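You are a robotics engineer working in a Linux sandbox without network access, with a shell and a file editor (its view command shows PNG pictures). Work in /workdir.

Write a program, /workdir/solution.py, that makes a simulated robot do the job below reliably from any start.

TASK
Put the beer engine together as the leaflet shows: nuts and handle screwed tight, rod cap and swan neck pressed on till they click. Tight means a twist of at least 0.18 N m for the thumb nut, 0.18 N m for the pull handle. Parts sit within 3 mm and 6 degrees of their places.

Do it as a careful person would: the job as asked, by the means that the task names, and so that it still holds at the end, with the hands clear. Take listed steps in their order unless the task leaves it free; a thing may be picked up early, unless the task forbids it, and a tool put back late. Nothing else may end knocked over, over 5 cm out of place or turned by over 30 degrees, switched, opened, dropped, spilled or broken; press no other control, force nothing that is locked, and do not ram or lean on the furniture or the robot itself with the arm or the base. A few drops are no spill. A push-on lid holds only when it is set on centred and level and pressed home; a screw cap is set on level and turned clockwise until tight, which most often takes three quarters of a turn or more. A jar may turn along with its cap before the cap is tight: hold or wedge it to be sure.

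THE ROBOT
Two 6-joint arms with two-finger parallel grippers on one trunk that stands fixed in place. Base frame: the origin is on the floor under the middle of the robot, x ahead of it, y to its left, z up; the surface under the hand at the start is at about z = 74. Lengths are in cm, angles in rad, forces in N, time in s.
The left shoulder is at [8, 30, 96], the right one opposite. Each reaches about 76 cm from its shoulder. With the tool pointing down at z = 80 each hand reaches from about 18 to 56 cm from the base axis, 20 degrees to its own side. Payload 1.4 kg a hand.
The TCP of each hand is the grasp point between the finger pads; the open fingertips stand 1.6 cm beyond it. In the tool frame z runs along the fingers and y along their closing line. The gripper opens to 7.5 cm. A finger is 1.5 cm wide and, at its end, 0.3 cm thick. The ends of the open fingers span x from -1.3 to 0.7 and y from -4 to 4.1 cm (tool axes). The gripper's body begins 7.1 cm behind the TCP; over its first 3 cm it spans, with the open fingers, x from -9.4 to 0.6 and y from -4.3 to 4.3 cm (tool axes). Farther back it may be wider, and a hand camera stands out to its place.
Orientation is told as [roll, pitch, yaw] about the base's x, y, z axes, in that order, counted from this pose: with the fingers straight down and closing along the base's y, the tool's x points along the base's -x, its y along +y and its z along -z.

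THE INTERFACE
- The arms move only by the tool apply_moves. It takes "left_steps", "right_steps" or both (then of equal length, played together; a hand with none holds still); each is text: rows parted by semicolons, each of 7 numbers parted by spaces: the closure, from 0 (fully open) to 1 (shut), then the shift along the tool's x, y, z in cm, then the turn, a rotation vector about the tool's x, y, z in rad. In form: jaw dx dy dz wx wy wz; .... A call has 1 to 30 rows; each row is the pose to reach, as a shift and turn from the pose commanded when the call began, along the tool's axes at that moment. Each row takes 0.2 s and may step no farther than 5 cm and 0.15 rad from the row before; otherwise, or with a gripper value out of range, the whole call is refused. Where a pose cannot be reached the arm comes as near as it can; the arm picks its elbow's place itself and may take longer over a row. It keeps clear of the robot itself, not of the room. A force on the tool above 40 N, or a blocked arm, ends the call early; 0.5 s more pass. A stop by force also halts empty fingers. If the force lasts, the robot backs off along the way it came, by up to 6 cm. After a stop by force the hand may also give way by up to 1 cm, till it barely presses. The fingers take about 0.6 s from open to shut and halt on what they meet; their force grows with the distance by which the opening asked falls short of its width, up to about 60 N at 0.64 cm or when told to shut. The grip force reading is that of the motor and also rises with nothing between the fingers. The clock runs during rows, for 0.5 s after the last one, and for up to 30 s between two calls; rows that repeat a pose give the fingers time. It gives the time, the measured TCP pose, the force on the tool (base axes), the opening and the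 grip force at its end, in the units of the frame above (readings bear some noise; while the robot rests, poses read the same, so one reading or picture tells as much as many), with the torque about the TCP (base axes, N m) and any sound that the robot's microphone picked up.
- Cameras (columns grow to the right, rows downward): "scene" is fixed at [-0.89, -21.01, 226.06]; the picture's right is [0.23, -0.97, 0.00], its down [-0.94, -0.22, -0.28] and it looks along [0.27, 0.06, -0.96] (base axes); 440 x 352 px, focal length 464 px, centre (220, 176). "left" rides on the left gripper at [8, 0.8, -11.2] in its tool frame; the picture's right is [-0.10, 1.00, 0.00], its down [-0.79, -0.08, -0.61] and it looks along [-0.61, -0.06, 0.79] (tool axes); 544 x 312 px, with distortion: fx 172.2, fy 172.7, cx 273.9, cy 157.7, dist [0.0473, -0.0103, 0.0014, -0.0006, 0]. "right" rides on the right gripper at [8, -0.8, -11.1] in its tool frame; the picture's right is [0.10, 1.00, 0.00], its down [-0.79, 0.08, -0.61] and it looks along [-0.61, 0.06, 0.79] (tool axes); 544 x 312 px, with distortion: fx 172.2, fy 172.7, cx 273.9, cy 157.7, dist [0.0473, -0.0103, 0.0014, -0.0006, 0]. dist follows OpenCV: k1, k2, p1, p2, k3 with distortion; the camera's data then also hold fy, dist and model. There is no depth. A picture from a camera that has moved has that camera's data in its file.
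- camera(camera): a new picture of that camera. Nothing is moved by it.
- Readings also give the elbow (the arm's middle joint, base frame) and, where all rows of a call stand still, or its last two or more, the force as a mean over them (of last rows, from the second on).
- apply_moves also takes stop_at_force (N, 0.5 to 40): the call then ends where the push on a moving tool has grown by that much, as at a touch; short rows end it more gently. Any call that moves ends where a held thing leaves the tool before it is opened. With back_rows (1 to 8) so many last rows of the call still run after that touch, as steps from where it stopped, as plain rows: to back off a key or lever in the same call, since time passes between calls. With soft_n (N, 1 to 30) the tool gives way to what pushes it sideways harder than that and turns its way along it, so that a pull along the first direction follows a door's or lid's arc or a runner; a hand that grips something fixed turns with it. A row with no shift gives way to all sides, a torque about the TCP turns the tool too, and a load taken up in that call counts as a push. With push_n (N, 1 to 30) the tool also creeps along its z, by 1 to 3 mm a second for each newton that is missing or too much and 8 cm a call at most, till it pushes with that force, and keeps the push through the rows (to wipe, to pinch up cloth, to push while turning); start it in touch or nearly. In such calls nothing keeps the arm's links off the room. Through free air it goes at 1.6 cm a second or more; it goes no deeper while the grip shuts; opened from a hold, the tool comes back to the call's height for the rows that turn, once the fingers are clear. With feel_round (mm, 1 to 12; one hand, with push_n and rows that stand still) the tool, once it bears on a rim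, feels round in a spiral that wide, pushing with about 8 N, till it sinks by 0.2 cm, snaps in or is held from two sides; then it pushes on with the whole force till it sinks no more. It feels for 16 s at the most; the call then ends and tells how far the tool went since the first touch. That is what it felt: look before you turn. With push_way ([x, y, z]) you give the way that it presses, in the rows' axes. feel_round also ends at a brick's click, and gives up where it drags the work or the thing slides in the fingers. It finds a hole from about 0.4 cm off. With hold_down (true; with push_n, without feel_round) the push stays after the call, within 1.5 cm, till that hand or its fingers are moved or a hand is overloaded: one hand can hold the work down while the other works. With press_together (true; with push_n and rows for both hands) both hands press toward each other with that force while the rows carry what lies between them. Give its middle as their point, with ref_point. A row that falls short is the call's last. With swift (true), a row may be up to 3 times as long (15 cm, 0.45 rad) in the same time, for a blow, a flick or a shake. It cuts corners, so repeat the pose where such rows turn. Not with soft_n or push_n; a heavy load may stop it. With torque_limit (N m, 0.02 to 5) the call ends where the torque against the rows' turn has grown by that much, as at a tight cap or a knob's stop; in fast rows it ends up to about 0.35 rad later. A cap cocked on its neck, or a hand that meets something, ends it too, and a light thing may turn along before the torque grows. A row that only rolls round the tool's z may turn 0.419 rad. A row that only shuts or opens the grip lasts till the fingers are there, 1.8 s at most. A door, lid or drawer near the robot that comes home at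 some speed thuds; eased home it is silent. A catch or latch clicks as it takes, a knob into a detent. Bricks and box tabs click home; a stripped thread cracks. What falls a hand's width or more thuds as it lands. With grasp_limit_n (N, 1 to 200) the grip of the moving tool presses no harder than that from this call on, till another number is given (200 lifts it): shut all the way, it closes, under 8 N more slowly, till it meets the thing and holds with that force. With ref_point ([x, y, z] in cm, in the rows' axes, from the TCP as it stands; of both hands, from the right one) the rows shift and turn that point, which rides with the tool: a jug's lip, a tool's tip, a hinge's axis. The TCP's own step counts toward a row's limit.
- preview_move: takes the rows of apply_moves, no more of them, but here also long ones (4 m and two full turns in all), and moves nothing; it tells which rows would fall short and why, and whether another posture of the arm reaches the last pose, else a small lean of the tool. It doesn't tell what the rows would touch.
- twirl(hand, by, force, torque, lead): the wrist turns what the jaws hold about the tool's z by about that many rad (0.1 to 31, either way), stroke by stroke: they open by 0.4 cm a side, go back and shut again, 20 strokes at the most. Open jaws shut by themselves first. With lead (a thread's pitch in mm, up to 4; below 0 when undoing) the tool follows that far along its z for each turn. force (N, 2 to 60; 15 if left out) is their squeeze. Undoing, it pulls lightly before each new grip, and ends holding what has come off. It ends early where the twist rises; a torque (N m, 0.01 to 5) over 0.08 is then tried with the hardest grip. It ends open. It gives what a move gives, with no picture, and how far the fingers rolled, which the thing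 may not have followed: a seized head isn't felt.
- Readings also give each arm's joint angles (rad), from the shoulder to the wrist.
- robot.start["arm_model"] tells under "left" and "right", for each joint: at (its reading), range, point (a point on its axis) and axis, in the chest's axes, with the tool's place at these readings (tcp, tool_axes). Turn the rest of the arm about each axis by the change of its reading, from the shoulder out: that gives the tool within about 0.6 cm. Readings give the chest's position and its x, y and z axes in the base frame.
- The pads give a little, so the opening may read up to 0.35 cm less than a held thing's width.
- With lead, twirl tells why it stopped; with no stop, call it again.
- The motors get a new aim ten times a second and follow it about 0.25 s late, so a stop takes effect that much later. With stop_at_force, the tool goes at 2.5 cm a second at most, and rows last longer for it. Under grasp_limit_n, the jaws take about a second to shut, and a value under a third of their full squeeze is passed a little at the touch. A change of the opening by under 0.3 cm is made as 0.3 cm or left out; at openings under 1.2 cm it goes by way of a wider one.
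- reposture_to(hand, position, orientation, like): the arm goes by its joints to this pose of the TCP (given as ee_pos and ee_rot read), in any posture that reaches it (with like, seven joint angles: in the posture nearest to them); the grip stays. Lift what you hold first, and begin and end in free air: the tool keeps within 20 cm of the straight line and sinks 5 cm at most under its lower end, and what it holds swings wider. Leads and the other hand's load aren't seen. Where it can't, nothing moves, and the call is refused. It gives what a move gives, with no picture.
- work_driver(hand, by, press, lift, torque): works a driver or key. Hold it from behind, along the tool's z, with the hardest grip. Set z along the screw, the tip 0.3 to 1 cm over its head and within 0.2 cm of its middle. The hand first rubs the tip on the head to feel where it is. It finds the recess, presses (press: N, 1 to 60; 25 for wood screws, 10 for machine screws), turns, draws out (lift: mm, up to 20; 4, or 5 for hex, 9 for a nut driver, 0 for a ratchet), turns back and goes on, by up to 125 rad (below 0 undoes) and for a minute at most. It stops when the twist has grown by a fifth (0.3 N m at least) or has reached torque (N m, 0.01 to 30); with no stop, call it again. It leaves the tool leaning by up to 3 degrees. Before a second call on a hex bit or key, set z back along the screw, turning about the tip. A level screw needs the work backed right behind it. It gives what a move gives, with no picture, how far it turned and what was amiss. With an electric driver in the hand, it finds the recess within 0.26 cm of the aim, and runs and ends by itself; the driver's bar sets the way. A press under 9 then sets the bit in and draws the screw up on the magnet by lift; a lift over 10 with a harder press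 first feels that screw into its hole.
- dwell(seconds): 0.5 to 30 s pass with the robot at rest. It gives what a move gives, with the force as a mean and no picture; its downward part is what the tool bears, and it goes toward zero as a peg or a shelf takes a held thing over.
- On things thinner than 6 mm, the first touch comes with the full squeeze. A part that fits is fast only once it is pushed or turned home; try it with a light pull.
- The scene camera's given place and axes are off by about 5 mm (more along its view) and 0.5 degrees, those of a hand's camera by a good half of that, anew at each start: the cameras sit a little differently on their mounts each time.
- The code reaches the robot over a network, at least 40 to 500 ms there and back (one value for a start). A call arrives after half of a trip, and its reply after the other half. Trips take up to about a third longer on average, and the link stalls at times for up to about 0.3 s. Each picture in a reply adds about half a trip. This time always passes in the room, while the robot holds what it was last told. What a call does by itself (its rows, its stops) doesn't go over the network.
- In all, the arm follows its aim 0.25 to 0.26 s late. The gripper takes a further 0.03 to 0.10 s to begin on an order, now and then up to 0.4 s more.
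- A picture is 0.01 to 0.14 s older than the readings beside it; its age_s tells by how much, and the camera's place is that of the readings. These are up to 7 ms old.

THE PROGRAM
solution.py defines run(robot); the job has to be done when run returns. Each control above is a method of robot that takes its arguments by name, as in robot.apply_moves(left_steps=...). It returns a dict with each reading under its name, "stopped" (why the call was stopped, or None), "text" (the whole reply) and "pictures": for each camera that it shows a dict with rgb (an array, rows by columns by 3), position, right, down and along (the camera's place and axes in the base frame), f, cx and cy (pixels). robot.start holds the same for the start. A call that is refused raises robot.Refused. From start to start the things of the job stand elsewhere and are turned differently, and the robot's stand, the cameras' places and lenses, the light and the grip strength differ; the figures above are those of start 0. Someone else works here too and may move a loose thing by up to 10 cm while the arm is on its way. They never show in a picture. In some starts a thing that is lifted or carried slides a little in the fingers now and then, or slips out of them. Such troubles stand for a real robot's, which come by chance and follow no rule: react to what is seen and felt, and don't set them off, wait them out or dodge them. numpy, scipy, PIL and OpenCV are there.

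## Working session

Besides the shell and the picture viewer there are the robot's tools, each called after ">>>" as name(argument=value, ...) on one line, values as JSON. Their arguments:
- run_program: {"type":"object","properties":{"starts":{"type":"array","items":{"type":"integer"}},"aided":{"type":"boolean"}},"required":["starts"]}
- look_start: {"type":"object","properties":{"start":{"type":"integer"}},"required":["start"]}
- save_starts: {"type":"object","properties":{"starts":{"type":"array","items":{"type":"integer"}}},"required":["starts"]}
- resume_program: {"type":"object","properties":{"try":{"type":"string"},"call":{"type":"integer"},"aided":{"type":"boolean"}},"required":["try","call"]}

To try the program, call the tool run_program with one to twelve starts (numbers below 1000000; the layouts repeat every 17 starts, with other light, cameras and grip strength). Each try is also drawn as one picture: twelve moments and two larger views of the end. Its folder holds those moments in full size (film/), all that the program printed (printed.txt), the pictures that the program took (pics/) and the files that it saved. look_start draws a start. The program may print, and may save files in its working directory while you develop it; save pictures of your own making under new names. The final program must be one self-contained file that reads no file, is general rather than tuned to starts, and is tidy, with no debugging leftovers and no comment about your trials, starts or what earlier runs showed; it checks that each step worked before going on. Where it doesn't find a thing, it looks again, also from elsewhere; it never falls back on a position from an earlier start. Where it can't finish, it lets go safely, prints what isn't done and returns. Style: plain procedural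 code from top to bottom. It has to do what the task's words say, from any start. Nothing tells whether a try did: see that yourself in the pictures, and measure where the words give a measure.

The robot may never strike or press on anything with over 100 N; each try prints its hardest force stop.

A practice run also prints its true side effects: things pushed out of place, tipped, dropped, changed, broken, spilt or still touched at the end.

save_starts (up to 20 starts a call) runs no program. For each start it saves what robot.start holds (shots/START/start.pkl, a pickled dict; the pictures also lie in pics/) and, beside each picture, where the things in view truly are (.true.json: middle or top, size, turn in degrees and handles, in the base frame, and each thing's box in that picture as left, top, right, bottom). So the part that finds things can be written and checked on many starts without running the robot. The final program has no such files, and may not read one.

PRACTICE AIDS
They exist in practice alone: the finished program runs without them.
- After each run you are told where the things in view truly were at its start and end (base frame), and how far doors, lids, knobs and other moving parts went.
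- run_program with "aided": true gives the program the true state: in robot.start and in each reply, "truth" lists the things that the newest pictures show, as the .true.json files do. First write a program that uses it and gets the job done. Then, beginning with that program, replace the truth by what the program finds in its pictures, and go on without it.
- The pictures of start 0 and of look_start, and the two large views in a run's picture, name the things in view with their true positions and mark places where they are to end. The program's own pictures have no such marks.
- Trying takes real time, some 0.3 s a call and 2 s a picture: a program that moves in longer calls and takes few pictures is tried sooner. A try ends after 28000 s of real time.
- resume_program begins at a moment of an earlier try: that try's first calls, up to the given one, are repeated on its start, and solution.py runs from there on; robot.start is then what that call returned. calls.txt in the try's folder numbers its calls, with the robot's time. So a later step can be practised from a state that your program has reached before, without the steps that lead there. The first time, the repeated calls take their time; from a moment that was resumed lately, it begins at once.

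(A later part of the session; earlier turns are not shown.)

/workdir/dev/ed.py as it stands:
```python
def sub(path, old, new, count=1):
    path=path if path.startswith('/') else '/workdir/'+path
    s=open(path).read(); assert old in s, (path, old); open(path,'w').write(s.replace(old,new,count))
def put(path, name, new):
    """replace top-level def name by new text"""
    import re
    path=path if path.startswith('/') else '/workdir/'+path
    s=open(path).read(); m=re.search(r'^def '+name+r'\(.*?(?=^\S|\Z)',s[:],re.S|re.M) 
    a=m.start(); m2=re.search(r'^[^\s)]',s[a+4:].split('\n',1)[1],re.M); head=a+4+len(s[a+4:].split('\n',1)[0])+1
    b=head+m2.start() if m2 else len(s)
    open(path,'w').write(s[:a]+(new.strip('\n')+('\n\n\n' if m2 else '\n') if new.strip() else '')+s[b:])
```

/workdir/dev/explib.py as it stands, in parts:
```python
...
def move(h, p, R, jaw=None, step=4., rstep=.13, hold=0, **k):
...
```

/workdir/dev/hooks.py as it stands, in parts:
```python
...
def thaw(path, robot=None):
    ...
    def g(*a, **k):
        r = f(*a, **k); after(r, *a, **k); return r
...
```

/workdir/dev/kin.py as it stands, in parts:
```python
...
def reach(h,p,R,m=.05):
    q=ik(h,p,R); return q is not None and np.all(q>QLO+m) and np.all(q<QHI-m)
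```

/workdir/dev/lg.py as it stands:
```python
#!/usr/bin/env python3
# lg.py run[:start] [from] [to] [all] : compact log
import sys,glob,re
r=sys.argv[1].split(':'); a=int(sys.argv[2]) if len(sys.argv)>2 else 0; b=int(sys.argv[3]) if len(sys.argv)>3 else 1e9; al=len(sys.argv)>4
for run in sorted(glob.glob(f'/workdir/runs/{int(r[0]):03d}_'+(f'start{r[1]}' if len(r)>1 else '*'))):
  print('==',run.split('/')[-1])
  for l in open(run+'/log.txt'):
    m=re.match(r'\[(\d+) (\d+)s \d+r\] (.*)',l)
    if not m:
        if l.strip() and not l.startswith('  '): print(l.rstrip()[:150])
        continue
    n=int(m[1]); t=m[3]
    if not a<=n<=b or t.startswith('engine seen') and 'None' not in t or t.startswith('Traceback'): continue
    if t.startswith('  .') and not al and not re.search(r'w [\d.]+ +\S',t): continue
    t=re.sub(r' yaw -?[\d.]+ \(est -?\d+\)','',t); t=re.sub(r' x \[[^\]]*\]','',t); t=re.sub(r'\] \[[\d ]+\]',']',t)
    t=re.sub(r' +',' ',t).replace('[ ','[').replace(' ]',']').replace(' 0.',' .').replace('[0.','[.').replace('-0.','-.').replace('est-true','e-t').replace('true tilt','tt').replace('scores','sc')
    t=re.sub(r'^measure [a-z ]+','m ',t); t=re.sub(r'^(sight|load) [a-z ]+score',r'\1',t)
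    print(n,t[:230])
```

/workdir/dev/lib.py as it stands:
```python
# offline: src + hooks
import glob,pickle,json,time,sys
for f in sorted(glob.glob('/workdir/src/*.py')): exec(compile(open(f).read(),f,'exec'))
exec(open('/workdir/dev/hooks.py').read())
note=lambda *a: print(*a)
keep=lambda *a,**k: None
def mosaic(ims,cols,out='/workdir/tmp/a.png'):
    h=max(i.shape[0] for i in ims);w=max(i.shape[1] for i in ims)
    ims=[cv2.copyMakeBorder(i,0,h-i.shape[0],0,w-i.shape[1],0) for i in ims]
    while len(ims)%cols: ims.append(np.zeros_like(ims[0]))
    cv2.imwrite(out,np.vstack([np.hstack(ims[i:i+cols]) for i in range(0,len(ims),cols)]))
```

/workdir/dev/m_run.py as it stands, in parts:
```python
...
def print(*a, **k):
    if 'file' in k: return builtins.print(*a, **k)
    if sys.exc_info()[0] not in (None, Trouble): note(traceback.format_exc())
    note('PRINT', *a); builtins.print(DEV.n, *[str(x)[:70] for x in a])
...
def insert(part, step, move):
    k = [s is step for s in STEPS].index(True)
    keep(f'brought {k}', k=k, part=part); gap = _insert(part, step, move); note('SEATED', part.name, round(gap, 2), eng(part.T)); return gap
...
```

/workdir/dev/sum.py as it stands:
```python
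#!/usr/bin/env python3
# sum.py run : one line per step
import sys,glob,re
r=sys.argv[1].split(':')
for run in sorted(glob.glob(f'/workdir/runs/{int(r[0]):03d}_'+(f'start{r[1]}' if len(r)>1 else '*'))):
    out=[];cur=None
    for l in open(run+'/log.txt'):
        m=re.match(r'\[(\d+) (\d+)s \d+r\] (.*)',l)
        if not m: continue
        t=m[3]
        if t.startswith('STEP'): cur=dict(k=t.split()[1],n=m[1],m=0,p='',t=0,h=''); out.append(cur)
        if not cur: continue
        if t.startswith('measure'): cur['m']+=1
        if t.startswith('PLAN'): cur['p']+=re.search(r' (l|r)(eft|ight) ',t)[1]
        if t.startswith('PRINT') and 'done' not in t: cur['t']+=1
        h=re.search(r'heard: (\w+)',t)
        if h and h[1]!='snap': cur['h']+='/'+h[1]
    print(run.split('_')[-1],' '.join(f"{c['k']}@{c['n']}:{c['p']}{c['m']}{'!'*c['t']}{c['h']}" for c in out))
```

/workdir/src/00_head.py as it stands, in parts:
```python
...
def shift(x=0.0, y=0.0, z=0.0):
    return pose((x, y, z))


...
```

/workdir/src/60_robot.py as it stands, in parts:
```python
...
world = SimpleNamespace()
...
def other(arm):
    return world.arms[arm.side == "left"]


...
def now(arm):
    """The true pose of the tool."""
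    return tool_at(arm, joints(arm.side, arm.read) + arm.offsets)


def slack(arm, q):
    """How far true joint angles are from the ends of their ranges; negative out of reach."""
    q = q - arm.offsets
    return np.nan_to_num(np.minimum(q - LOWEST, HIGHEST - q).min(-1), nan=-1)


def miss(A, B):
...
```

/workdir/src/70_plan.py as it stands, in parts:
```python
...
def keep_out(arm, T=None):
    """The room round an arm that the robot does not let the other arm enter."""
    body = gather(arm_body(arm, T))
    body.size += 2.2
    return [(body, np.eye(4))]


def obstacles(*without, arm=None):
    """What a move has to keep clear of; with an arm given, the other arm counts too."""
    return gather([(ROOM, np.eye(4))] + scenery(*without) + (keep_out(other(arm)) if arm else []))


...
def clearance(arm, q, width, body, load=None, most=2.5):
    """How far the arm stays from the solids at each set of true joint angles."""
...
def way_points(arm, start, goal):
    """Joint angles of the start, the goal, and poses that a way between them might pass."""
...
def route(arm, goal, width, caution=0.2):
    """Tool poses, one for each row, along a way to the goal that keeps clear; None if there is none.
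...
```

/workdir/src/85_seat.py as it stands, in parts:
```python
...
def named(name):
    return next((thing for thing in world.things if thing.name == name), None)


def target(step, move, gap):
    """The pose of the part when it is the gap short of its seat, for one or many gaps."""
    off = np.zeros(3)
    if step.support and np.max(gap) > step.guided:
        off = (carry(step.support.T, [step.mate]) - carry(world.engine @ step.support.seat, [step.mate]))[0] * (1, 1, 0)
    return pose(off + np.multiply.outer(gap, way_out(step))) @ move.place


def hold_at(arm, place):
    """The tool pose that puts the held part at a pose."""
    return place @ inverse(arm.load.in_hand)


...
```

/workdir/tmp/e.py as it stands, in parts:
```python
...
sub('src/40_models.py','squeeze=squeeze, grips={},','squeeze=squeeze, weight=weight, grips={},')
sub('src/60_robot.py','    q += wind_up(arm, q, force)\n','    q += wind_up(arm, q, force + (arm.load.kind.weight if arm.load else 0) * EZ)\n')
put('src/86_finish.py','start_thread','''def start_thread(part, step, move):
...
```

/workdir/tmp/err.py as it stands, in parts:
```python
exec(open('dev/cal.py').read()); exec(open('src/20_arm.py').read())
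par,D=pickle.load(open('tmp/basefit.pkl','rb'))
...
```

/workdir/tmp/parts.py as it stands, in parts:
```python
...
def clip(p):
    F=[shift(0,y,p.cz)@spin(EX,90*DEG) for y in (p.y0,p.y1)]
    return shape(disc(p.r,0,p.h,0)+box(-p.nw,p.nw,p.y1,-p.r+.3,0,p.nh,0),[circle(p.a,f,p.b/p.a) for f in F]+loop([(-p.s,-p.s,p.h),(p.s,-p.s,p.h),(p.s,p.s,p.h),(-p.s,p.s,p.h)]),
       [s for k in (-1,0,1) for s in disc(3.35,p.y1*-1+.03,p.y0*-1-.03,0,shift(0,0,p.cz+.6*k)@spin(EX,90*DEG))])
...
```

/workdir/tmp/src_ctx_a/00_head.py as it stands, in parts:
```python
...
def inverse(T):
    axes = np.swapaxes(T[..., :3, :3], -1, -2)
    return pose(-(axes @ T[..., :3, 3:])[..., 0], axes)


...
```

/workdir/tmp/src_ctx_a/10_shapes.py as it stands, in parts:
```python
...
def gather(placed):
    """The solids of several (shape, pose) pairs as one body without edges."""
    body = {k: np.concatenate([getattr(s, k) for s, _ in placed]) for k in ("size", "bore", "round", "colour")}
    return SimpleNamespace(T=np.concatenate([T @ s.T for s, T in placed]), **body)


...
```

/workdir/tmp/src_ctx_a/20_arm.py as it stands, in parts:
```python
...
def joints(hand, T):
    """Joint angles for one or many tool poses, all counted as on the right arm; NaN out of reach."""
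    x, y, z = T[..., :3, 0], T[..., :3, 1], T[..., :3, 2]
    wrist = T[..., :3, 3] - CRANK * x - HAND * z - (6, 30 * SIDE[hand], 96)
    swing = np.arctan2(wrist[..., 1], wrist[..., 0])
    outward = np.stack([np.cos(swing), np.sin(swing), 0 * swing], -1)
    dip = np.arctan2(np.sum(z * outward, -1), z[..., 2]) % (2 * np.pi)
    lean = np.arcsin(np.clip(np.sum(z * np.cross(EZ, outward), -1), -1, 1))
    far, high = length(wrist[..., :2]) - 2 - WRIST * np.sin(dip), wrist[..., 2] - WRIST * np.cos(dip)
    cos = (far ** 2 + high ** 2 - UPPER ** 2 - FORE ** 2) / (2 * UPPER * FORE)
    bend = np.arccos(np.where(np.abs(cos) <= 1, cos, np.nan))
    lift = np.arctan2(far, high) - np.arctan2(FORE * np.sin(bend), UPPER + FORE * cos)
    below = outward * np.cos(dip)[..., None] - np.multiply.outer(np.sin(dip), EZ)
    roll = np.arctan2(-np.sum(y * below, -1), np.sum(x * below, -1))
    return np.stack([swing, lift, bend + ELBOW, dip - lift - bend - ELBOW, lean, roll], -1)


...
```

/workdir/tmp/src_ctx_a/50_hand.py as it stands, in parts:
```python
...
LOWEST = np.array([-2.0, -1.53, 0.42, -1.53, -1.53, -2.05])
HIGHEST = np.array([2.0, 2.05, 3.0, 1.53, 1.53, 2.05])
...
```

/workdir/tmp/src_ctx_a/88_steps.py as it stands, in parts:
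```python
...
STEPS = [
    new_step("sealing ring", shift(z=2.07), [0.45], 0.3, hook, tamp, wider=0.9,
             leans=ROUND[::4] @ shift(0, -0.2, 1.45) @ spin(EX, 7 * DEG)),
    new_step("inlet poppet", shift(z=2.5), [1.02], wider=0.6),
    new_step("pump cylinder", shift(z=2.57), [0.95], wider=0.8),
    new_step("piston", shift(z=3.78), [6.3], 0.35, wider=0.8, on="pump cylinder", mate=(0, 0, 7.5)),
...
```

```bash
cd /workdir && cat src/40_models.py src/50_hand.py
```

```text
# ---------------------------------------------------------------- the things of the job

WHITE, RED, BLUE, GREEN, BRASS, BLACK, STEEL, GLASS, WOOD, MAROON, GREY, MOTLEY = range(12)
SIDEWAYS = spin(EX, 90 * DEG)
ROUND = spin(EZ, np.arange(72) * 5 * DEG)
POST, STUD, OUTLET, TRAY = 8.55, 4.33, -4.57, -11.35


def loop(corners):
    return [line(a, b) for a, b in zip(corners, corners[1:] + corners[:1])]


def base_shape():
    post = shift(POST)
    solids = (box(-17.45, 12.48, -5.91, 5.91, 0, 2.07, MAROON) + disc(2.25, 2.07, 3.52, STEEL, bore=0.6)
              + box(-2.51, 2.51, -2.27, 2.27, 2.07, 2.93, BRASS, post)
              + box(-2.15, 2.15, -1.87, 1.87, 2.93, 13.4, BLACK, post)
              + box(-19.77, -17.45, -1.09, 1.09, 0, 0.2, BRASS) + box(12.48, 14.8, -1.09, 1.09, 0, 0.2, BRASS))
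    marks = loop([(0, -5.96, 0.29), (6.5, -5.96, 0.29), (6.5, -5.96, 1.57), (0, -5.96, 1.57)])
    for side in (-1, 1):
        solids += disc(0.3, 2.07, 12.65, STEEL, shift(y=side * STUD))
        solids += box(-1.98, 1.98, side * 1.29, side * 1.98, 13.4, 15.91, BRASS, post)
        marks += [circle(0.49, shift(POST, side * y, 14.74) @ SIDEWAYS) for y in (1.29, 1.98)]
        for end in (-1, 1):
            corner = shift(TRAY + end * 5.15, side * 2.91)
            solids += box(0, end * 0.3, side * 0.3, -side * 1.37, 2.07, 2.69, BRASS, corner)
            solids += box(0, -end * 1.37, 0, side * 0.3, 2.07, 2.69, BRASS, corner)
    return shape(solids, marks)


def head_shape():
    solids = (box(-2.79, 2.79, -5.5, 5.5, 0.4, 1.5, BLACK) + box(-3.7, -2.79, -1.08, 1.08, 0.4, 1.5, BLACK)
              + disc(2.25, 0, 0.4, BLACK, rims=(1, 0)) + disc(1.19, 0.42, 2.58, BRASS, shift(OUTLET), bore=0.6))
    holes = [circle(0.76, shift(z=1.5))] + [circle(0.36, shift(0, side * STUD, 1.5)) for side in (-1, 1)]
    return shape(solids, holes)


def rocker_shape():
    solids = (box(-2.15, 2.15, -1.2, 1.2, 0, 2.35, STEEL) + box(-9.75, -2.15, -0.98, 0.98, 0, 0.88, STEEL)
              + box(-0.73, 0.73, -0.73, 0.73, 2.35, 3.49, STEEL) + disc(0.27, 3.49, 5.13, STEEL))
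    holes = [circle(0.46, shift(0, side * 1.2, 1.33) @ SIDEWAYS) for side in (-1, 1)]
    return shape(solids, holes + [circle(0.39, shift(-POST, 0, 0.88))])


def neck_shape():
    bow = [(3.26 * np.cos(a) - 3.26, 0, 12.82 + 3.26 * np.sin(a)) for a in np.linspace(0, np.pi, 11)]
    return shape(disc(0.87, 1.57, 3.42, STEEL) + pipe([(0, 0, 3.42)] + bow + [(-6.52, 0, 9.5)], 0.44, STEEL)
                 + disc(0.76, 8.12, 9.5, WHITE, shift(-6.52)) + disc(0.51, 0, 1.57, STEEL))


def clip_shape():
    rims = [circle(r, shift(0, y, 4.45) @ SIDEWAYS, 1.14) for r, y in ((3.46, -2.85), (3.46, -3.19), (3.2, -3.22))]
    square = loop([(-0.81, -0.81, 1.13), (0.81, -0.81, 1.13), (0.81, 0.81, 1.13), (-0.81, 0.81, 1.13)])
    oval = [s for z, r in ((3.75, 3.2), (4.45, 3.43), (5.15, 3.2))
            for y0, y1, colour in ((2.85, 3.1, BRASS), (3.1, 3.19, GREEN))
            for s in disc(r, y0, y1, colour, shift(z=z) @ SIDEWAYS)]
    return shape(disc(1.5, 0, 1.13, BRASS) + box(-1, 1, -3.19, -1.1, 0, 1.13, BRASS), rims + square, oval)


def handle_shape():
    grip = [(1.13, 4.0), (1.09, 6.2), (1.46, 9.8), (1.82, 13.5), (1.41, 16.5)]
    knob = [(0.6, 17.45), (0.88, 18.15), (0.7, 18.7), (0.3, 19.0)]
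    return shape(disc(1.48, 0, 2.05, BRASS, top=1.65) + disc(1.65, 2.05, 2.68, BRASS, top=1.18, rims=(0, 1))
                 + disc(1.18, 2.68, 4.0, BRASS, top=1.34, rims=(0, 1)) + lathe(grip, BLACK)
                 + disc(1.43, 16.5, 16.9, BRASS) + lathe(knob, BRASS))


def board_shape():
    rails = [s for x in (-8.2, -5) for s in box(x - 0.3, x + 0.3, -3.4, 3.4, 2, 2.78, WOOD)]
    return shape(box(-11, 11, -6, 6, 0, 2, WOOD) + rails + box(0, 3, 0.7, 1.5, 2, 2.37, WOOD))


def tipped(*angles):
    """The directions that point up in a round part that is tipped by these degrees."""
    return [np.array([np.sin(a * DEG), 0, np.cos(a * DEG)]) for a in angles]


def on_axis(*heights):
    return [(0, 0, z) for z in heights]


def model(body, sites, ups, spins=ROUND, squeeze=40, weight=0, rolls=()):
    """A kind of part.

    Sites are the places to grip it: closing line, width, worth and points. Ups are the directions
    that may point up when it lies on the table. Spins are the turns that leave it looking the same.
    Rolls are the widths of the grips in which it may turn about its own z.
    """
    rests = pose(axes=[upright_to(up).T for up in ups])
    sides = outline(body, np.array([0, 1e3, 0]))[0]
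    rests[:, 2, 3] = -carry(rests, sides)[..., 2].min(1)
    return SimpleNamespace(shape=body, sites=sites, rests=rests, spins=spins, squeeze=squeeze, weight=weight, rolls=rolls,
                           grips={}, middle=(sides.min(0) + sides.max(0)) / 2, span=np.ptp(sides, axis=0))


KINDS = {
    "sealing ring": model(
        shape(disc(2.9, 0, 0.5, RED, bore=2.37)),
        [(EY, 0.53, 1, [(0, y, z) for y in (-2.635, 2.635) for z in (0.55, 0.7, 0.85)])], tipped(0), squeeze=15),
    "inlet poppet": model(
        shape(disc(0.57, 0, 1.17, WHITE) + disc(1.4, 1.17, 1.52, WHITE) + disc(0.64, 1.52, 2.65, WHITE)),
        [(EY, 1.28, 1, on_axis(2.3, 2.55, 2.8)), (EY, 2.8, 0.4, on_axis(1.3, 1.6, 2)), (EY, 1.12, 0.8, on_axis(0, 0.4))],
        tipped(0, 54, 90, 124, 180), squeeze=25),
    "pump cylinder": model(
        shape(disc(2.72, 0, 7.5, GLASS, bore=2.33)),
        [(EY, 5.44, 1, on_axis(1, 2.5, 4, 5, 6, 6.8))], tipped(0, 90), squeeze=25),
    "piston": model(
        shape(disc(2.25, 0, 1.77, WHITE) + disc(2.25, 1.77, 2.15, BLACK) + disc(2.25, 2.15, 2.5, WHITE)
              + disc(0.48, 2.5, 9.69, STEEL) + disc(0.33, 9.69, 12, STEEL)),
        [(EY, 0.96, 1, on_axis(4.5, 6, 7.5, 8.5)), (EY, 0.66, 0.7, on_axis(11.2))], tipped(0, 101, 90)),
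    "cylinder head": model(
        head_shape(),
        [(EX, 5.58, 1, [(0, y, z) for y in (-4.2, -3.2, -2.4, 2.4, 3.2, 4.2) for z in (0.5, 0.9, 1.3)]),
         (EZ, 1.1, 0.6, [(x, y, 0.95) for x in (-2, 0, 2) for y in (-4.5, -3.3, 3.3, 4.5)])],
        [EZ, unit(np.array([-0.15, 0, -1])), -EX, EY, -EY], ROUND[:1], 55),
    "thumb nut": model(
        shape(disc(0.78, 0, 0.47, BRASS) + disc(1.3, 0.47, 1.58, BRASS, bore=0.28)),
        [(EY, 2.6, 1, on_axis(0.3, 0.7, 1.0, 1.3, 1.6))], tipped(0, 90, 180)),
    "gland bush": model(
        shape(disc(0.7, 0, 0.98, BLUE, bore=0.52) + disc(1.2, 0.98, 2.19, BLUE, bore=0.52)),
        [(EY, 2.4, 1, on_axis(0.8, 1.2, 1.6, 2.0))], tipped(0, 90, 180)),
    "rocker arm": model(
        rocker_shape(),
        [(EX, 1.46, 0.8, on_axis(3.0, 3.5, 3.8)), (EX, 4.3, 1, on_axis(1.6, 2.0, 2.4)),
         (EY, 2.4, 1, on_axis(1.2, 1.8)), (EY, 1.96, 0.7, [(-3.8, 0, z) for z in (0.4, 1.0)]),
         (EZ, 0.88, 0.6, [(-3.8, y, 0.44) for y in (-0.3, 0.3)])],
        [EZ, EY, -EY], ROUND[:1], 55),
    "rod cap": model(
        shape(disc(0.92, 0, 1.45, RED) + disc(0.92, 1.45, 1.8, RED, top=0.36, rims=(0, 0))),
        [(EY, 1.84, 1, on_axis(0.4, 0.8, 1.1, 1.4))], tipped(0, 90, 160), squeeze=55),
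    "pivot pin": model(
        shape(disc(0.39, 0, 4.35, STEEL) + disc(0.83, 4.35, 6.16, BRASS)),
        [(EY, 1.64, 1, on_axis(5.0, 5.4, 5.8)), (EY, 0.78, 0.4, on_axis(2.6))], tipped(90, 84, 180)),
    "drip catcher": model(
        shape(box(-5, 5, -2.8, 2.8, 0, 1.95, STEEL)),
        [(EY, 5.6, 1, [(x, 0, z) for x in (-3.5, -2, 0, 2, 3.5) for z in (1.3, 1.9)]),
         (EZ, 1.95, 0.6, [(x, y, 0.97) for x in (-3, 0, 3) for y in (-2, 2)])],
        [EZ, EY, -EY], ROUND[::36], 30),
    "swan neck": model(
        neck_shape(),
        [(axis, 0.88, worth, on_axis(z)) for axis in ROUND[:36:3, :3, 0] for z, worth in ((6, 1), (8.5, 0.9), (11, 0.5))],
        [EY, -EY], ROUND[:1], 55, rolls=(0.88,)),
    "pump clip": model(
        clip_shape(),
        [(EY, 0.34, 1, [(x, -3.02, z) for x, z in ((0, 6.9), (-1.6, 6.3), (1.6, 6.3), (-2.2, 4.7), (2.2, 4.7))]),
         (EX, 6.86, 0.25, [(0, -1.7, z) for z in (2.9, 3.4, 3.9, 4.4)]), (EX, 3.0, 0.5, on_axis(0.6, 1.2))],
        [EZ, EY, unit(np.array([0, -0.85, -0.5]))], ROUND[:1], rolls=(3.0, 6.86)),
    "pull handle": model(
        handle_shape(), [(EY, 3.64, 1, on_axis(13.4)), (EY, 2.88, 0.6, on_axis(16.7)), (EY, 3.3, 0.6, on_axis(1.4))],
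        tipped(0, 89), squeeze=55, weight=3.8),
}
FIRM = ("cylinder head", "thumb nut", "gland bush", "rocker arm", "rod cap", "pivot pin", "pump clip")
BASE = base_shape()
PEG_BOARD = board_shape()
PARTS_BLOCK = shape(box(-10, 10, -7.5, 7.5, 0, 2, WOOD))
SHEET = spin(EX, -27 * DEG)
# Other things: what shows of each, and the room that it takes. The leaflet is told by its foot against the table.
BYSTANDERS = [("leaflet", shape([], loop(list(carry(SHEET, [(-21, 0, 0), (21, 0, 0), (21, 0, 29.7), (-21, 0, 29.7)]))),
                                box(-21, 21, 0.1, 0.6, 0.8, 6, WHITE, SHEET) + box(-21, 21, -3, -0.8, 0.1, 0.3, GREY)),
               shape([], unseen=box(-21.5, 21.5, -0.4, 1, -1, 30, MOTLEY, SHEET) + box(-18, 18, 4, 19, 0, 7, MOTLEY))),
              ("tin", shape(disc(3.6, 0, 10.2, RED)), shape(disc(3.9, 0, 10.5, MOTLEY)))]
# What each holder holds: the part, its pose on the holder, and how deep it is sunk in it.
HOLDERS = [("parts block", PARTS_BLOCK, [("swan neck", shift(6.15, 4, 0.25), 1.8)]),
           ("peg board", PEG_BOARD, [("sealing ring", shift(-6.5, 0, 2.78), 0), ("pull handle", shift(7.5, 2, 2.15), 1.4),
                                     ("pivot pin", shift(1.55, 1.85, 2.85) @ SIDEWAYS, 0)])]
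LOOSE_PARTS = ("cylinder head", "drip catcher", "pump clip", "piston", "thumb nut", "thumb nut", "gland bush", "rod cap",
               "inlet poppet", "rocker arm", "pump cylinder")


# ---------------------------------------------------------------- the hands

OPEN = 7.5
LOWEST = np.array([-2.0, -1.53, 0.42, -1.53, -1.53, -2.05])
HIGHEST = np.array([2.0, 2.05, 3.0, 1.53, 1.53, 2.05])
LIMBS = {1: [(0, 0, z, 4.2) for z in (9, 15, 21, 26)],
         2: [(-4, 0, 2, 4)] + [(-6, 0, z, 3.8) for z in (6, 11, 16, 20.5, 24.5)],
         3: [(0, 0, 3, 3.6), (0, 0, 7.4, 3.2), (-3.5, 0, 7.4, 3.3), (-7, 0, 7.4, 3.3)]}


def finger_section(z):
    """Front, back and thickness of a finger at this place along the tool's z."""
    levels = (-7, -5, -4, -2, -0.8, 1.55)
    return (np.interp(z, levels, (0.65, 0.65, 0.65, 0.65, 0.65, 0.47)),
            np.interp(z, levels, (-9.4, -5.5, -4.37, -3.1, -2.32, -0.59)),
            np.interp(z, levels, (2.3, 2.29, 1.86, 1.0, 0.61, 0.36)))


def finger_room(z):
    """Like finger_section, for the room that a finger needs, which is more than shows of it."""
    levels = (-6.3, -5.3, -4.7, -4, -3.25, -2.6, -1.6, 0.3, 1.55)
    return (np.interp(z, levels, (1.0, 1.0, 1.0, 0.9, 0.8, 0.8, 0.68, 0.65, 0.5)),
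            np.interp(z, levels, (-9.4, -9.3, -7.8, -6.4, -5.2, -4.5, -3.5, -1.8, -0.7)),
            np.interp(z, levels, (2.5, 2.5, 2.45, 1.9, 1.7, 1.6, 0.85, 0.5, 0.36)))


def hand_balls(mount):
    """Balls that fill a hand, as x, y, z, radius and the side that they go to when the jaws open."""
    rows, z = [], 1.4
    while z > -6.3:
        front, back, thick = finger_room(z)
        r = thick / 2
        spots = np.linspace(back + 1.15 * r, front - r, int((front - back - thick) / (1.4 * r)) + 2)
        rows += [(x, side * r, z, r, side) for x in spots for side in (-1, 1)]
        z -= 1.25 * r
    rows += [(x, y, -8.05, 1.85, 0) for x in np.linspace(-7.8, -0.7, 5) for y in np.linspace(-2.9, 2.9, 4)]
    rows += [(-4.4, 0, z, 3.3, 0) for z in (-12, -15, -18)]
    camera = mount[:3, 3] - 0.9 * mount[:3, 2]
    rows += [(*camera, 1.5, 0)] + [(*(camera + s * ((-2, 0, -13) - camera)), 0.8, 0) for s in (0.25, 0.45, 0.65)]
    return np.array(rows)


def hand_solids(width, mount):
    solids = box(-9.4, 0.65, -4.4, 4.4, -6, -10, BLACK) + disc(3, -20, -10, BLACK, shift(-4.4))
    levels = (1.6, 0.8, 0, -1, -2, -3, -4, -5, -6)
    for side in (-1, 1):
        for z0, z1 in zip(levels, levels[1:]):
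            front, back, thick = finger_section(z1)
            solids += box(back, front, side * width / 2, side * (width / 2 + thick), z0, z1, BLACK)
    camera = mount @ shift(z=-1.2)
    return solids + box(-1.1, 1.1, -1.1, 1.1, -1, 1, BLACK, camera) + pipe([camera[:3, 3], (-2, 0, -13)], 0.5, BLACK)


def finger_shape(width):
    """The edges of the fingers that the hand's own camera sees."""
    marks = []
    for side in (-1, 1):
        outer = [(x, side * (width / 2 + thick), z) for x, thick, z in
                 ((0.47, 0.36, 1.55), (0.65, 0.61, -0.8), (0.65, 1.0, -2), (0.65, 2.29, -5))]
        inner = [(x, side * (width / 2 + thick), z) for x, thick, z in
                 ((-4.37, 0, -4), (-2.47, 0, -1), (-0.59, 0, 1.55), (0.47, 0, 1.55), (0.74, 0.22, -5))]
        marks += [line(a, b) for chain in (outer, inner) for a, b in zip(chain, chain[1:])]
        marks.append(line((-1.2, side * width / 2, -5.89), (0.4, side * width / 2, -5.89)))
    return shape([], marks, box(-1, 0, -1, 1, -14, -13, BLACK))


def jaw_balls(arm, width):
    """The hand's balls in the tool's frame, for one or many openings."""
    return arm.balls[:, :3] + np.multiply.outer(np.asarray(width) / 2, arm.balls[:, 4:] * EY)


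def limb_balls(arm, q):
    frames = links(arm.side, q)
    centres = [carry(arm.stand @ frames[k], np.array(rows)[:, :3]) for k, rows in LIMBS.items()]
    return np.concatenate(centres, -2), np.array([row[3] for rows in LIMBS.values() for row in rows])


def pad_points(deepest):
    """Points on a finger's inner face, from its tip back to this place along the tool's z."""
    return np.array([(x, 0, z) for z in np.arange(1.45, deepest, -0.12)
                     for x in np.arange(finger_section(z)[0] - 0.1, finger_section(z)[1] + 0.1, -0.12)])


def grips(kind, arm):
    """The ways to hold a kind of part: tool poses in the part's frame, widths and worth."""
    if arm.side in kind.grips:
        return kind.grips[arm.side]
    pad = pad_points(-2)
    tilts = spin(EY, -np.r_[-180:20:10, 20:70:5, 70:180:10] * DEG) @ pose(axes=DOWN)
    hands = (tilts[:, None] @ pose([(0.2, 0, -0.7), (0.1, 0, -1.15)])).reshape(-1, 4, 4)
    found = []
    for closing, width, worth, points in kind.sites:
        frames = pose(axes=[upright_to(sign * closing) for sign in (1, -1)]) @ SIDEWAYS
        if closing[2] == 0:
            frames = spin(EZ, np.arctan2(-closing[0], closing[1]) + np.array([0, np.pi]))
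        frames = frames[:1] if len(kind.spins) > 2 else frames
        G = (pose(points)[:, None, None] @ frames[:, None] @ hands).reshape(-1, 4, 4)
        G = G[gaps(kind.shape, carry(G, jaw_balls(arm, width + 0.3)), arm.balls[:, 3], 0.2) > 0.03]
        errors = pose([(x, 0, z) for x, z in ((-0.2, 0), (0.2, 0), (0, 0.2), (0.2, 0.2), (-0.2, 0.2))])
        fingers = carry(G[:, None] @ errors, jaw_balls(arm, width + 0.3)).reshape(-1, len(arm.balls), 3)
        safe = (gaps(kind.shape, fingers, arm.balls[:, 3], 0.2) > 0.03).reshape(len(G), len(errors))
        worth, hold = worth * 0.7 ** np.sum(~safe, 1), np.ones(len(G))
        for side in (-1, 1):
            spots = carry(G, pad + side * width / 2 * EY)
            touch = gaps(kind.shape, spots.reshape(-1, 1, 3), 0, 0.1).reshape(len(G), len(pad)) < 0.025
            count = touch.sum(1) + 1e-6
            spread = touch @ np.sum(pad ** 2, 1) / count - np.sum((touch @ pad / count[:, None]) ** 2, 1)
            hold = np.minimum(hold, (count > 5) * np.sqrt(np.sqrt(np.abs(spread)) / 0.45))
        found.append((G[hold > 0], np.full(np.sum(hold > 0), width), (worth * hold)[hold > 0]))
    kind.grips[arm.side] = [np.concatenate(column) for column in zip(*found)]
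    return kind.grips[arm.side]
```

```bash
cd /workdir && grep -h -o "stops so far.*" runs/047_start26/log.txt | head -2; python3 - <<'E'
import sys; sys.path.insert(0,'dev')
from ed import *
sub('dev/lg.py',"    n=int(m[1]); t=m[3]\n","    n=int(m[1]); t=re.sub(r' *(force )?stops so far.*?(?=heard|$)','',m[3])\n")
sub('src/20_arm.py',"    bend = np.arccos(np.where(np.abs(cos) <= 1, cos, np.nan))\n","    cos = np.where(np.abs(cos) <= 1.06, np.clip(cos, -1, 1), np.nan)\n    bend = np.arccos(cos)\n")
E
python3 dev/sum.py 47; python3 dev/lg.py 47:21 860 920
```

```text
stops so far: 1, the hardest at 42 N stopped in row 1 (left hand): the force on the tool passed its limit at 42 N (the readings are from after the stop); the commanded pose is now the measured one
stops so far: 1, the hardest at 42 N
start17 0@79:r3 1@110:l4 2@148:ll6! 3@246:r5 4@292:r8 5@346:r4 6@430:r5 7@590:l10 8@650:r6 9@694:r4 10@727:rrll51!!! 11@1058:l6 12@1104:r5 13@1141:r11 14@1205:r6
start19 0@71:l3 1@102:l4 2@136:l6 3@179:l5 4@224:l8 5@278:l9 6@367:l5 7@531:l10 8@587:rr6 9@651:l4 10@684:l4 11@723:ll5!! 12@787:l0!!!!!!!!!!!
start20 0@71:l4 1@106:l5 2@146:l5 3@184:l5 4@230:r8 5@282:l5 6@364:l13 7@598:l11 8@676:rr6 9@736:l5 10@773:rrr14! 11@917:l4 12@955:l11 13@1022:rlrl6!!!! 14@1131:r5!
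start21 0@72:l4 1@106:l5 2@147:l6 3@192:r7 4@263:l9 5@320:l4 6@406:l12 7@820:l14 8@895:r1!!!!!!!!!!!
start24 0@78:rll5!!! 1@189:l5 2@229:rl6! 3@323:r6 4@374:l10 5@437:rr17!! 6@627:l5! 7@990:l11 8@1049:r16 9@1139:r6 10@1178:r5 11@1219:l5 12@1260:l7 13@1314:r9 14@1370:r5
start26 0@85:r3 1@117:l5 2@154:l5 3@191:r5 4@244:rl8 5@315:r5 6@419:r6 7@726:r14 8@804:rrrr5! 9@928:r6 10@968:r5 11@1010:llll60!!!!!!!! 12@1432:l7 13@1484:rr8 14@1554:r6
start27 0@79:l3 1@112:l6 2@155:l5 3@193:l6 4@242:rl7 5@309:ll5!! 6@457:l6 7@670:lr12 8@769:rl8 9@843:l6 10@886:r7 11@936:l5 12@977:l6 13@1023:r10 14@1082:r4
start28 0@82:rr3! 1@162:ll4 2@217:l4 3@256:r7 4@331:r8 5@385:r5 6@472:r5 7@646:r11 8@707:rrrr6!/thud 9@832:r5 10@871:r5 11@915:l5 12@956:r7 13@1002:rr7 14@1066:r5
start29 0@64:l5 1@125:l4 2@159:l6 3@201:r6 4@250:r8 5@304:r4!! 6@430:r5 7@602:lll12! 8@753:r6 9@796:l6 10@836:r6 11@883:ll18! 12@1022:l11!!!!!!!!!!!
start31 0@70:l3 1@101:l4 2@138:lrl6!! 3@271:l5 4@320:rl10 5@395:l4 6@471:l5!!!! 7@1451:ll15! 8@1587:l7 9@1647:l7 10@1693:rr5! 11@1780:ll5! 12@1869:l6 13@1915:0!!!!!!!!!!
start32 0@78:rrrllr3!!!!!! 1@218:llrrl11!!!!!! 2@383:rl6! 3@466:r6 4@517:r9 5@574:r6 6@659:r5 7@883:llr11! 8@1001:rr6 9@1061:r6 10@1104:r7 11@1157:lll6!!!! 12@1258:r6 13@1309:r8 14@1358:rr5!/thud
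start33 0@64:r3 1@94:l4 2@130:r5 3@171:rll20!!! 4@481:rr7 5@550:r4 6@634:r5 7@802:r12 8@868:rr6 9@929:r5 10@966:r15 11@1051:l6 12@1096:r7 13@1147:rr8 14@1216:rr40!!
== 047_start21
864 m [-.08 .18 12.39] z[-.1 -.4] yaw60.0 sc [.46 .48 .41 .43 .31 .32] e-t [.1 .24 -.02] tt 1 z [86.4, 88.6] | sup [-.05 .06 3.63] z[.2 .1] yaw0.0
869 m [-.08 .13 11.95] z[-.2 -.2] yaw60.1 sc [.47 .49 .41 .43 .3 .34] e-t [.05 .23 -.05] tt 1 z [85.9, 88.2] | sup [-.06 .04 3.62] z[.2 .2] yaw0.0
872 m [-.08 .13 11.73] z[. -.4] yaw60.0 sc [.47 .49 .38 .43 .29 .35] e-t [.05 .23 .02] tt 1 z [85.7, 88.0] | sup [-.05 .03 3.62] z[.2 .3] yaw0.0
875 m [-.04 .11 11.4] z[. -.7] yaw60.0 sc [.47 .39 .46 .43 .38 .35] e-t [.12 .19 -.] tt 1 z [85.4, 87.7] | sup [-.05 .01 3.61] z[. .4] yaw0.0
883 m [-.05 .06 10.65] z[-.2 -.5] yaw59.9 sc [.46 .47 .41 .44 .19 .37] e-t [.08 .2 -.06] tt 1 z [84.6, 86.9] | sup [-.04 .01 3.61] z[-. .5] yaw0.0
890 m [-.02 .07 10.39] z[-. -.3] yaw60.0 sc [.46 .48 .42 .44 .31 .36] e-t [.09 .27 -.01] tt 0 z [84.4, 86.6] | sup [-.03 . 3.61] z[-.1 .6] yaw0.0
890 SEATED gland bush .07 [-.02 .07 10.39] z[-. -.3] yaw60.0
895 CHECK gland bush [-.01 .05 10.41] z[-.2 .] yaw0.0 sc [.47 .32] e-t [.07 .26 .] tt 0 z [84.4, 86.6]
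895 STEP 8 rocker arm (408, 159)
895 PLAN rocker arm right score .87 final True width 4.3 tilt 30 az -0 G [-. -.66 2.95]
897 sight .42 [287] stand [.29 .1 -.07] e-t [-.36 .04 -.09] tt 0 z [74.0, 79.1]
899 sight .37 [285] stand [.28 .1 -.08] e-t [-.35 .04 -.09] tt 0 z [74.0, 79.1]
901 sight .35 [281] stand [.25 .11 -.08] e-t [-.34 .04 -.09] tt 0 z [74.0, 79.1]
906 load .47 [259] e-t [-.34 -. .04] tt 0 z [76.3, 81.5]
910 load .44 [260] e-t [.24 .33 .23] tt 1 z [90.9, 96.2]
912 INHAND rocker arm [-.22 .02 .] [.4 -2.4 .6]
912 m [8.43 .04 17.13] z[-.5 -1.7] yaw-.5 sc [.48 .46 .46 .37] e-t [-.08 .16 .06] tt 1 z [90.9, 96.2] 
numpy.linalg.LinAlgError: SVD did not converge
913 PRINT rocker arm: SVD did not converge
numpy.linalg.LinAlgError: SVD did not converge
913 PRINT rocker arm: SVD did not converge
914 load .00 [0] e-t [nan nan nan] tt 2 yaw -90.0 (est nan) z [89.9, 95.2]
numpy.linalg.LinAlgError: SVD did not converge
914 PRINT rocker arm: SVD did not converge
numpy.linalg.LinAlgError: SVD did not converge
914 PRINT rocker arm: SVD did not converge
numpy.linalg.LinAlgError: SVD did not converge
914 PRINT rocker arm: SVD did not converge
numpy.linalg.LinAlgError: SVD did not converge
914 PRINT rocker arm: SVD did not converge
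numpy.linalg.LinAlgError: SVD did not converge
914 PRINT rocker arm: SVD did not converge
numpy.linalg.LinAlgError: SVD did not converge
914 PRINT rocker arm: SVD did not converge
numpy.linalg.LinAlgError: SVD did not converge
914 PRINT rocker arm: SVD did not converge
914 PRINT STOP the rocker arm could not be fitted
numpy.linalg.LinAlgError: SVD did not converge
914 PRINT clearing the hands: SVD did not converge
916  . r 19 at [9.91 -.02 20.1] F [-1 0 -2] w 4.34 right hand out of reach, approached as far as the arm can: row 1 (row 1: the arm can't take that pose from this posture; short by 1.2 cm and .017 rad)
```

```bash
cd /workdir && python3 - <<'E'
import sys; sys.path.insert(0,'dev')
from ed import *
put('src/60_robot.py','slack','''
def slack(arm, q):
    """How far true joint angles are from the ends of their ranges; negative out of reach. A stretched elbow counts less."""
    q = q - arm.offsets
    return np.nan_to_num(np.minimum((q - LOWEST) * (1, 1, 0.45, 1, 1, 1), HIGHEST - q).min(-1), nan=-1)
''')
E
grep -h "PRINT" runs/047_*/log.txt | sed 's/.*PRINT //' | sed 's/^[a-z ]*: //' | sed 's/[0-9.]* cm//' | sort | uniq -c | sort -rn; grep "no clear way" runs/047_*/log.txt | cut -c1-120
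```

```text
     16 the swan neck cannot be put down
     13 no clear way for the left arm
     10 SVD did not converge
      9 no grip brings the pump clip to its place
      8 no clear way for the right arm
      8 done
      5 the thumb nut does not get tight
      4 the thumb nut is not on its thread
      4 the pump cylinder is not where it was
      4 no view of the inlet poppet from the side
      2 the swan neck does not click
      2 the right arm stopped in row 5 (right hand): the held thing left the tool; the commanded pose is now the measured one
      2 the pivot pin does not find its way in
      2 the left arm stopped in row 4 (left hand): the held thing left the tool; the commanded pose is now the measured one
      2 no view of the swan neck from the side
      2 STOP the swan neck could not be fitted
      1 the thumb nut is not where it was
      1 the thumb nut does not find its way in
      1 the right arm stopped in row 9 (right hand): the held thing left the tool; the commanded pose is now the measured one
      1 the right arm stopped in row 6 (right hand): the held thing left the tool; the commanded pose is now the measured one
      1 the right arm stopped in row 4 (right hand): the held thing left the tool; the commanded pose is now the measured one
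      1 the right arm stopped in row 2 (right hand): the arm was blocked; the commanded pose is now the measured one
      1 the right arm stopped in row 1 (right hand): the force on the tool passed its limit at 43 N (the readings are from after the stop); the commanded pose is now the measured one
      1 the right arm stopped in row 1 (right hand): the arm was blocked; the commanded pose is now the measured one
      1 the pull handle is not where it was
      1 the pull handle is not on its seat
      1 the pull handle does not find its way in
      1 the pivot pin is not where it was
      1 the piston is not where it was
      1 the left arm stopped in row 4 (left hand): the force on the tool passed its limit at 42 N (the readings are from after the stop); the commanded pose is now the measured one
      1 the left arm stopped in row 3 (left hand): the held thing left the tool; the commanded pose is now the measured one
      1 the left arm stopped in row 3 (left hand): the force on the tool passed its limit at 42 N (the readings are from after the stop); the commanded pose is now the measured one
      1 the left arm stopped in row 2 (left hand): the force on the tool passed its limit at 55 N (the readings are from after the stop); the commanded pose is now the measured one
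      1 the left arm stopped in row 11 (left hand): the held thing left the tool; the commanded pose is now the measured one
      1 the left arm stopped in row 1 (left hand): the force on the tool passed its limit at 52 N (the readings are from after the stop); the commanded pose is now the measured one
      1 the left arm stopped in row 1 (left hand): the force on the tool passed its limit at 50 N (the readings are from after the stop); the commanded pose is now the measured one
      1 the left arm stopped in row 1 (left hand): the force on the tool passed its limit at 42 N (the readings are from after the stop); the commanded pose is now the measured one
      1 the left arm cannot reach
      1 the hand shut to  on the drip catcher
      1 the gland bush is not where it was
      1 the drip catcher sits badly in the hand
      1 STOP the rocker arm could not be fitted
      1 STOP the pump clip could not be fitted
runs/047_start17/log.txt:[976 1464s 2269r] PRINT pivot pin: no clear way for the left arm
runs/047_start19/log.txt:[734 1240s 1944r] PRINT drip catcher: no clear way for the left arm
runs/047_start19/log.txt:[735 1240s 1949r] PRINT drip catcher: no clear way for the left arm
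runs/047_start20/log.txt:[1048 2118s 3070r] PRINT pump clip: no clear way for the left arm
runs/047_start20/log.txt:[1049 2118s 3071r] PRINT pump clip: no clear way for the left arm
runs/047_start20/log.txt:[1075 2180s 3123r] PRINT pump clip: no clear way for the right arm
runs/047_start20/log.txt:[1076 2180s 3124r] PRINT pump clip: no clear way for the right arm
runs/047_start24/log.txt:[88 212s 687r] PRINT sealing ring: no clear way for the right arm
runs/047_start24/log.txt:[89 212s 692r] PRINT sealing ring: no clear way for the right arm
runs/047_start32/log.txt:[88 204s 671r] PRINT sealing ring: no clear way for the right arm
runs/047_start32/log.txt:[89 204s 677r] PRINT sealing ring: no clear way for the right arm
runs/047_start32/log.txt:[112 250s 719r] PRINT sealing ring: no clear way for the right arm
runs/047_start32/log.txt:[113 250s 726r] PRINT sealing ring: no clear way for the right arm
runs/047_start32/log.txt:[153 322s 793r] PRINT sealing ring: no clear way for the left arm
runs/047_start32/log.txt:[154 322s 798r] PRINT sealing ring: no clear way for the left arm
runs/047_start32/log.txt:[259 486s 976r] PRINT inlet poppet: no clear way for the left arm
runs/047_start32/log.txt:[886 1749s 2629r] PRINT gland bush: no clear way for the left arm
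runs/047_start32/log.txt:[1168 2111s 3061r] PRINT drip catcher: no clear way for the left arm
runs/047_start32/log.txt:[1169 2111s 3065r] PRINT drip catcher: no clear way for the left arm
runs/047_start32/log.txt:[1195 2165s 3111r] PRINT drip catcher: no clear way for the left arm
runs/047_start32/log.txt:[1196 2165s 3116r] PRINT drip catcher: no clear way for the left arm
```

```bash
cd /workdir && cat > tmp/nc.py <<'E'
exec(open('/workdir/dev/lib.py').read())
for s,n in [(19,734),(20,1048),(20,1075),(24,88),(32,88),(32,112),(32,153),(32,259),(32,886),(32,1168),(32,1195),(17,976)]:
    f=glob.glob(f'/workdir/runs/047_start{s}/ck/{n:04d}_trouble.pkl')[0]
    d=thaw(f); part=d['part']; step=STEPS[d['k']]; step.support=named(step.on)
    arms=[a for a in world.arms if a.load]
    if not arms: print(s,n,part.name,'no load'); continue
    arm=arms[0]; move=part.move
    first=step.entries[0]
    if move.final:
        goal=hold_at(arm,target(step,move,[first,0,first+1.5]))[2]
    else: goal=shift(z=2)@move.place@inverse(part.in_hand)
    body=obstacles(arm=arm); q=way_points(arm,now(arm),goal)
    print(s,n,part.name,arm.side,'final',move.final,'slack',slack(arm,q[:2]),'other',clearance(arm,q[1:2],arm.width,gather(keep_out(other(arm)))),'gap',clearance(arm,q[:2],arm.width,body,arm.load),'\n   q0',q[0],'q1',q[1], 'now',now(arm)[:3,3],'goal',goal[:3,3],'oth',now(other(arm))[:3,3], 'route',route(arm,goal,arm.width) is not None)
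E
OMP_NUM_THREADS=1 python3 tmp/nc.py
```

```text
19 734 drip catcher left final True slack [0.67 0.32] other [2.5] gap [1.78 1.4 ] 
   q0 [-0.76  0.58  2.33  0.77  0.45  0.63] q1 [ 0.28  1.09  1.12  1.16 -0.65 -1.2 ] now [24.06 27.59 79.06] goal [52.18 29.2  80.96] oth [ 25.86 -38.72 106.04] route False
20 1048 pump clip left final True slack [ 0.47 -0.03] other [2.5] gap [2.03 1.74] 
   q0 [-0.85  0.96  1.46 -0.27 -0.86  0.44] q1 [-0.28  1.13  0.33  0.94 -1.07  0.82] now [ 35.48 -20.76  83.14] goal [ 58.87   1.74 100.41] oth [ 26.07 -39.05 105.92] route False
20 1075 pump clip right final True slack [ 0.55 -0.08] other [2.5] gap [2.33 1.75] 
   q0 [ 0.4   0.49  2.44 -0.76  0.91 -0.49] q1 [ 0.23  1.17  0.24  1.07  1.1  -0.91] now [36.24 -2.83 82.82] goal [ 58.86  -2.62 100.54] oth [ 26.36  39.08 106.  ] route False
24 88 sealing ring right final True slack [0.72 0.07] other [2.5] gap [2.3  0.81] 
   q0 [ 0.02  0.44  2.28 -0.33  0.5  -0.49] q1 [ 0.69  1.32  0.58  0.79 -0.89  1.1 ] now [ 46.15 -22.57  80.72] goal [57.79  0.52 81.09] oth [ 26.35  38.82 105.97] route False
32 88 sealing ring right final True slack [0.16 0.16] other [2.5] gap [0.99 0.82] 
   q0 [ 0.02  1.17  0.78  1.03 -0.78  1.33] q1 [ 0.5   1.2   0.76  0.77 -0.8   1.15] now [ 61.41 -37.5   80.95] goal [62.96 -9.98 81.07] oth [ 25.85  38.86 105.91] route False
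32 112 sealing ring right final True slack [0.61 0.05] other [2.5] gap [1.98 0.81] 
   q0 [ 0.22  0.69  1.78  0.39 -0.55  1.05] q1 [ 0.46  1.28  0.53  0.96 -0.63  1.05] now [ 50.66 -25.82  77.87] goal [62.87 -9.86 81.25] oth [ 25.85  38.86 105.91] route False
32 153 sealing ring left final True slack [0.78 0.1 ] other [2.5] gap [2.33 0.81] 
   q0 [-0.61  0.58  2.15 -0.13 -0.73  0.83] q1 [-0.6   1.34  0.65  0.17 -0.06  0.09] now [33.65 -0.13 78.09] goal [62.73 -9.73 81.08] oth [ 26.15 -39.05 105.9 ] route False
32 259 inlet poppet left final True slack [ 0.07 -0.08] other [2.5] gap [0.54 1.  ] 
   q0 [-0.54  1.38  0.57  0.2  -0.44  0.26] q1 [-0.56  1.5   0.24  0.47 -0.39  0.28] now [ 61.66 -11.06  81.76] goal [ 61.63 -11.54  82.41] oth [ 26.17 -38.93 105.9 ] route False
32 886 gland bush no load
32 1168 drip catcher left final True slack [0.69 0.14] other [2.5] gap [1.77 1.37] 
   q0 [-0.81  0.68  1.95 -0.1   0.66 -0.72] q1 [-0.34  1.25  0.74  0.57 -0.74  1.12] now [42.4   2.55 78.24] goal [61.36  1.61 80.96] oth [ 25.93 -39.12 106.07] route False
32 1195 drip catcher left final True slack [0.62 0.13] other [2.5] gap [2.2  1.39] 
   q0 [-0.46  0.73  1.8   0.32 -0.83  1.17] q1 [-0.35  1.25  0.7   0.61 -0.7   1.13] now [39.51  2.44 78.46] goal [61.38  1.57 80.94] oth [ 25.93 -39.11 106.06] route False
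17 976 pivot pin no load
```

```bash
cd /workdir && cat > tmp/nc2.py <<'E'
exec(open('/workdir/dev/lib.py').read())
for s,n in [(19,734),(24,88),(32,88),(32,153),(32,1168)]:
    f=glob.glob(f'/workdir/runs/047_start{s}/ck/{n:04d}_trouble.pkl')[0]
    d=thaw(f); part=d['part']; step=STEPS[d['k']]; step.support=named(step.on)
    arm=[a for a in world.arms if a.load][0]; move=part.move
    first=step.entries[0]
    goal=hold_at(arm,target(step,move,[first,0,first+1.5]))[2]
    body=obstacles(arm=arm); q=way_points(arm,now(arm),goal)
    sl=slack(arm,q); g=np.full(len(q),np.nan); ok=sl>0; g[ok]=clearance(arm,q[ok],arm.width,body,arm.load)
    print(s,n,part.name); print(' start',g[2:19]); print(' goal ',g[19:36]); print(' slack',sl[19:36]); print(' mid',g[36:].round(1))
E
OMP_NUM_THREADS=1 python3 tmp/nc2.py
```

```text
19 734 drip catcher
 start [-2.82 -8.94  1.78 -2.82 -8.62  1.87 -2.62 -5.32  2.5   1.68 -2.33   nan   nan   nan  1.88  2.02  1.88]
 goal  [-0.36 -0.71  0.54  1.6   1.64  0.96  1.91  2.5    nan  2.5   2.5    nan   nan   nan  1.27  0.73   nan]
 slack [ 0.52  0.72  0.3   0.51  0.71  0.17  0.39  0.56 -0.1   0.15  0.3  -1.   -0.18 -0.01  0.28  0.12 -0.33]
 mid [ nan -1.8 -7.6  nan  nan  nan  nan  nan  nan -8.4  nan  nan  nan  nan -0.1  nan  2.5  nan  nan -5.7  nan -1.5  nan  nan  nan  nan  nan  nan  2.5 -2.   0.4 -6.4  nan  nan  nan  2.5 -7.6  nan  nan
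 -2.7  2.5]
24 88 sealing ring
 start [2.11 2.5  2.5  2.5  2.5  2.5  2.5  2.5  2.5  2.5  2.5  2.5  2.5  2.5  2.5  2.5  2.5 ]
 goal  [-0.93  2.5   0.81 -0.33  2.5    nan  1.06  2.5    nan  2.5   2.5    nan   nan  2.5  -0.27  0.11  0.51]
 slack [ 0.38  0.62  0.01  0.36  0.6  -1.    0.32  0.56 -1.    0.2   0.48 -1.   -1.    0.33  0.1   0.1   0.02]
 mid [ 2.1  1.5  2.5  nan  2.5  2.5  1.   2.5  2.5  1.8  2.5  2.5  2.4  2.2  2.5  2.5  2.5  2.5  2.5  2.5 -0.   2.5  2.5  nan  nan  1.4  2.5  2.5  2.5  nan  0.4  2.5  nan  1.3  2.5  2.5 -0.8  2.5  2.5
  1.8  nan]
32 88 sealing ring
 start [2.5  0.55 0.96 2.5  2.5   nan 2.5  2.5   nan 2.5  2.5   nan  nan 2.5  1.2  1.63  nan]
 goal  [-0.4   0.21  0.82 -0.16  0.8    nan  1.86  2.5    nan  2.5   2.5    nan   nan  2.5   0.01  0.22  2.5 ]
 slack [ 0.41  0.63  0.11  0.39  0.6  -0.08  0.34  0.56 -1.    0.22  0.47 -1.   -1.    0.31  0.17  0.17  0.13]
 mid [2.5 2.5 2.5 nan nan nan nan nan 2.5 2.5 nan nan nan 2.5 2.5 nan nan 2.5 nan nan nan 2.5 nan nan nan 0.6 2.5 2.5 2.5 nan 2.3 2.5 nan 0.4 2.5 2.5 2.5 2.5 nan 2.5 2.5]
32 153 sealing ring
 start [2.33 2.3  2.5  2.5  2.3  2.5  2.5  2.3  2.5  2.5  2.5  2.5  2.5  2.5  2.5  2.5  2.5 ]
 goal  [0.61 2.5  0.81 0.61 2.5   nan 1.97 2.5   nan 2.5  2.5   nan  nan 2.5  0.04 0.49 2.5 ]
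 slack [ 0.4   0.63  0.08  0.38  0.62 -0.08  0.35  0.59 -1.    0.26  0.52 -1.   -0.01  0.39  0.25  0.38  0.52]
 mid [ 2.5  2.5 -0.7  nan  2.5  2.5  2.5  nan  1.5 -1.3  2.5  nan  2.5  2.5  2.5  2.5  2.5 -0.   0.6  2.5  2.5  2.5  2.5  nan  nan  2.5  2.5  2.5  1.2  1.2  2.5 -2.   2.5  nan  2.5  nan -5.4 -0.5  2.5
 -0.4  nan]
32 1168 drip catcher
 start [ 1.52 -1.66  1.83  1.51 -1.66  1.76  1.82 -1.66  1.79  2.22  1.81  1.98  1.92  1.65  1.26  0.38 -0.87]
 goal  [ 0.05  2.12  0.5   0.33  2.5    nan -0.39  2.5    nan  2.5   2.5    nan   nan  2.5   0.25  0.23  0.36]
 slack [ 0.41  0.62  0.11  0.39  0.61 -0.04  0.35  0.57 -1.    0.24  0.49 -1.   -0.08  0.34  0.2   0.24  0.26]
 mid [ 2.5  2.5 -2.4  nan  2.5  2.5  2.5  2.5  2.4 -2.9  2.5  1.9  2.5  2.5  2.5  2.5  2.5 -0.7 -0.5  1.7  2.5  2.5  2.5  nan  2.5  2.5  2.5  2.  -0.3  0.5  2.5 -3.3  2.5 -0.4  2.5  2.5 -7.6  0.2  2.5
 -2.6  nan]
```

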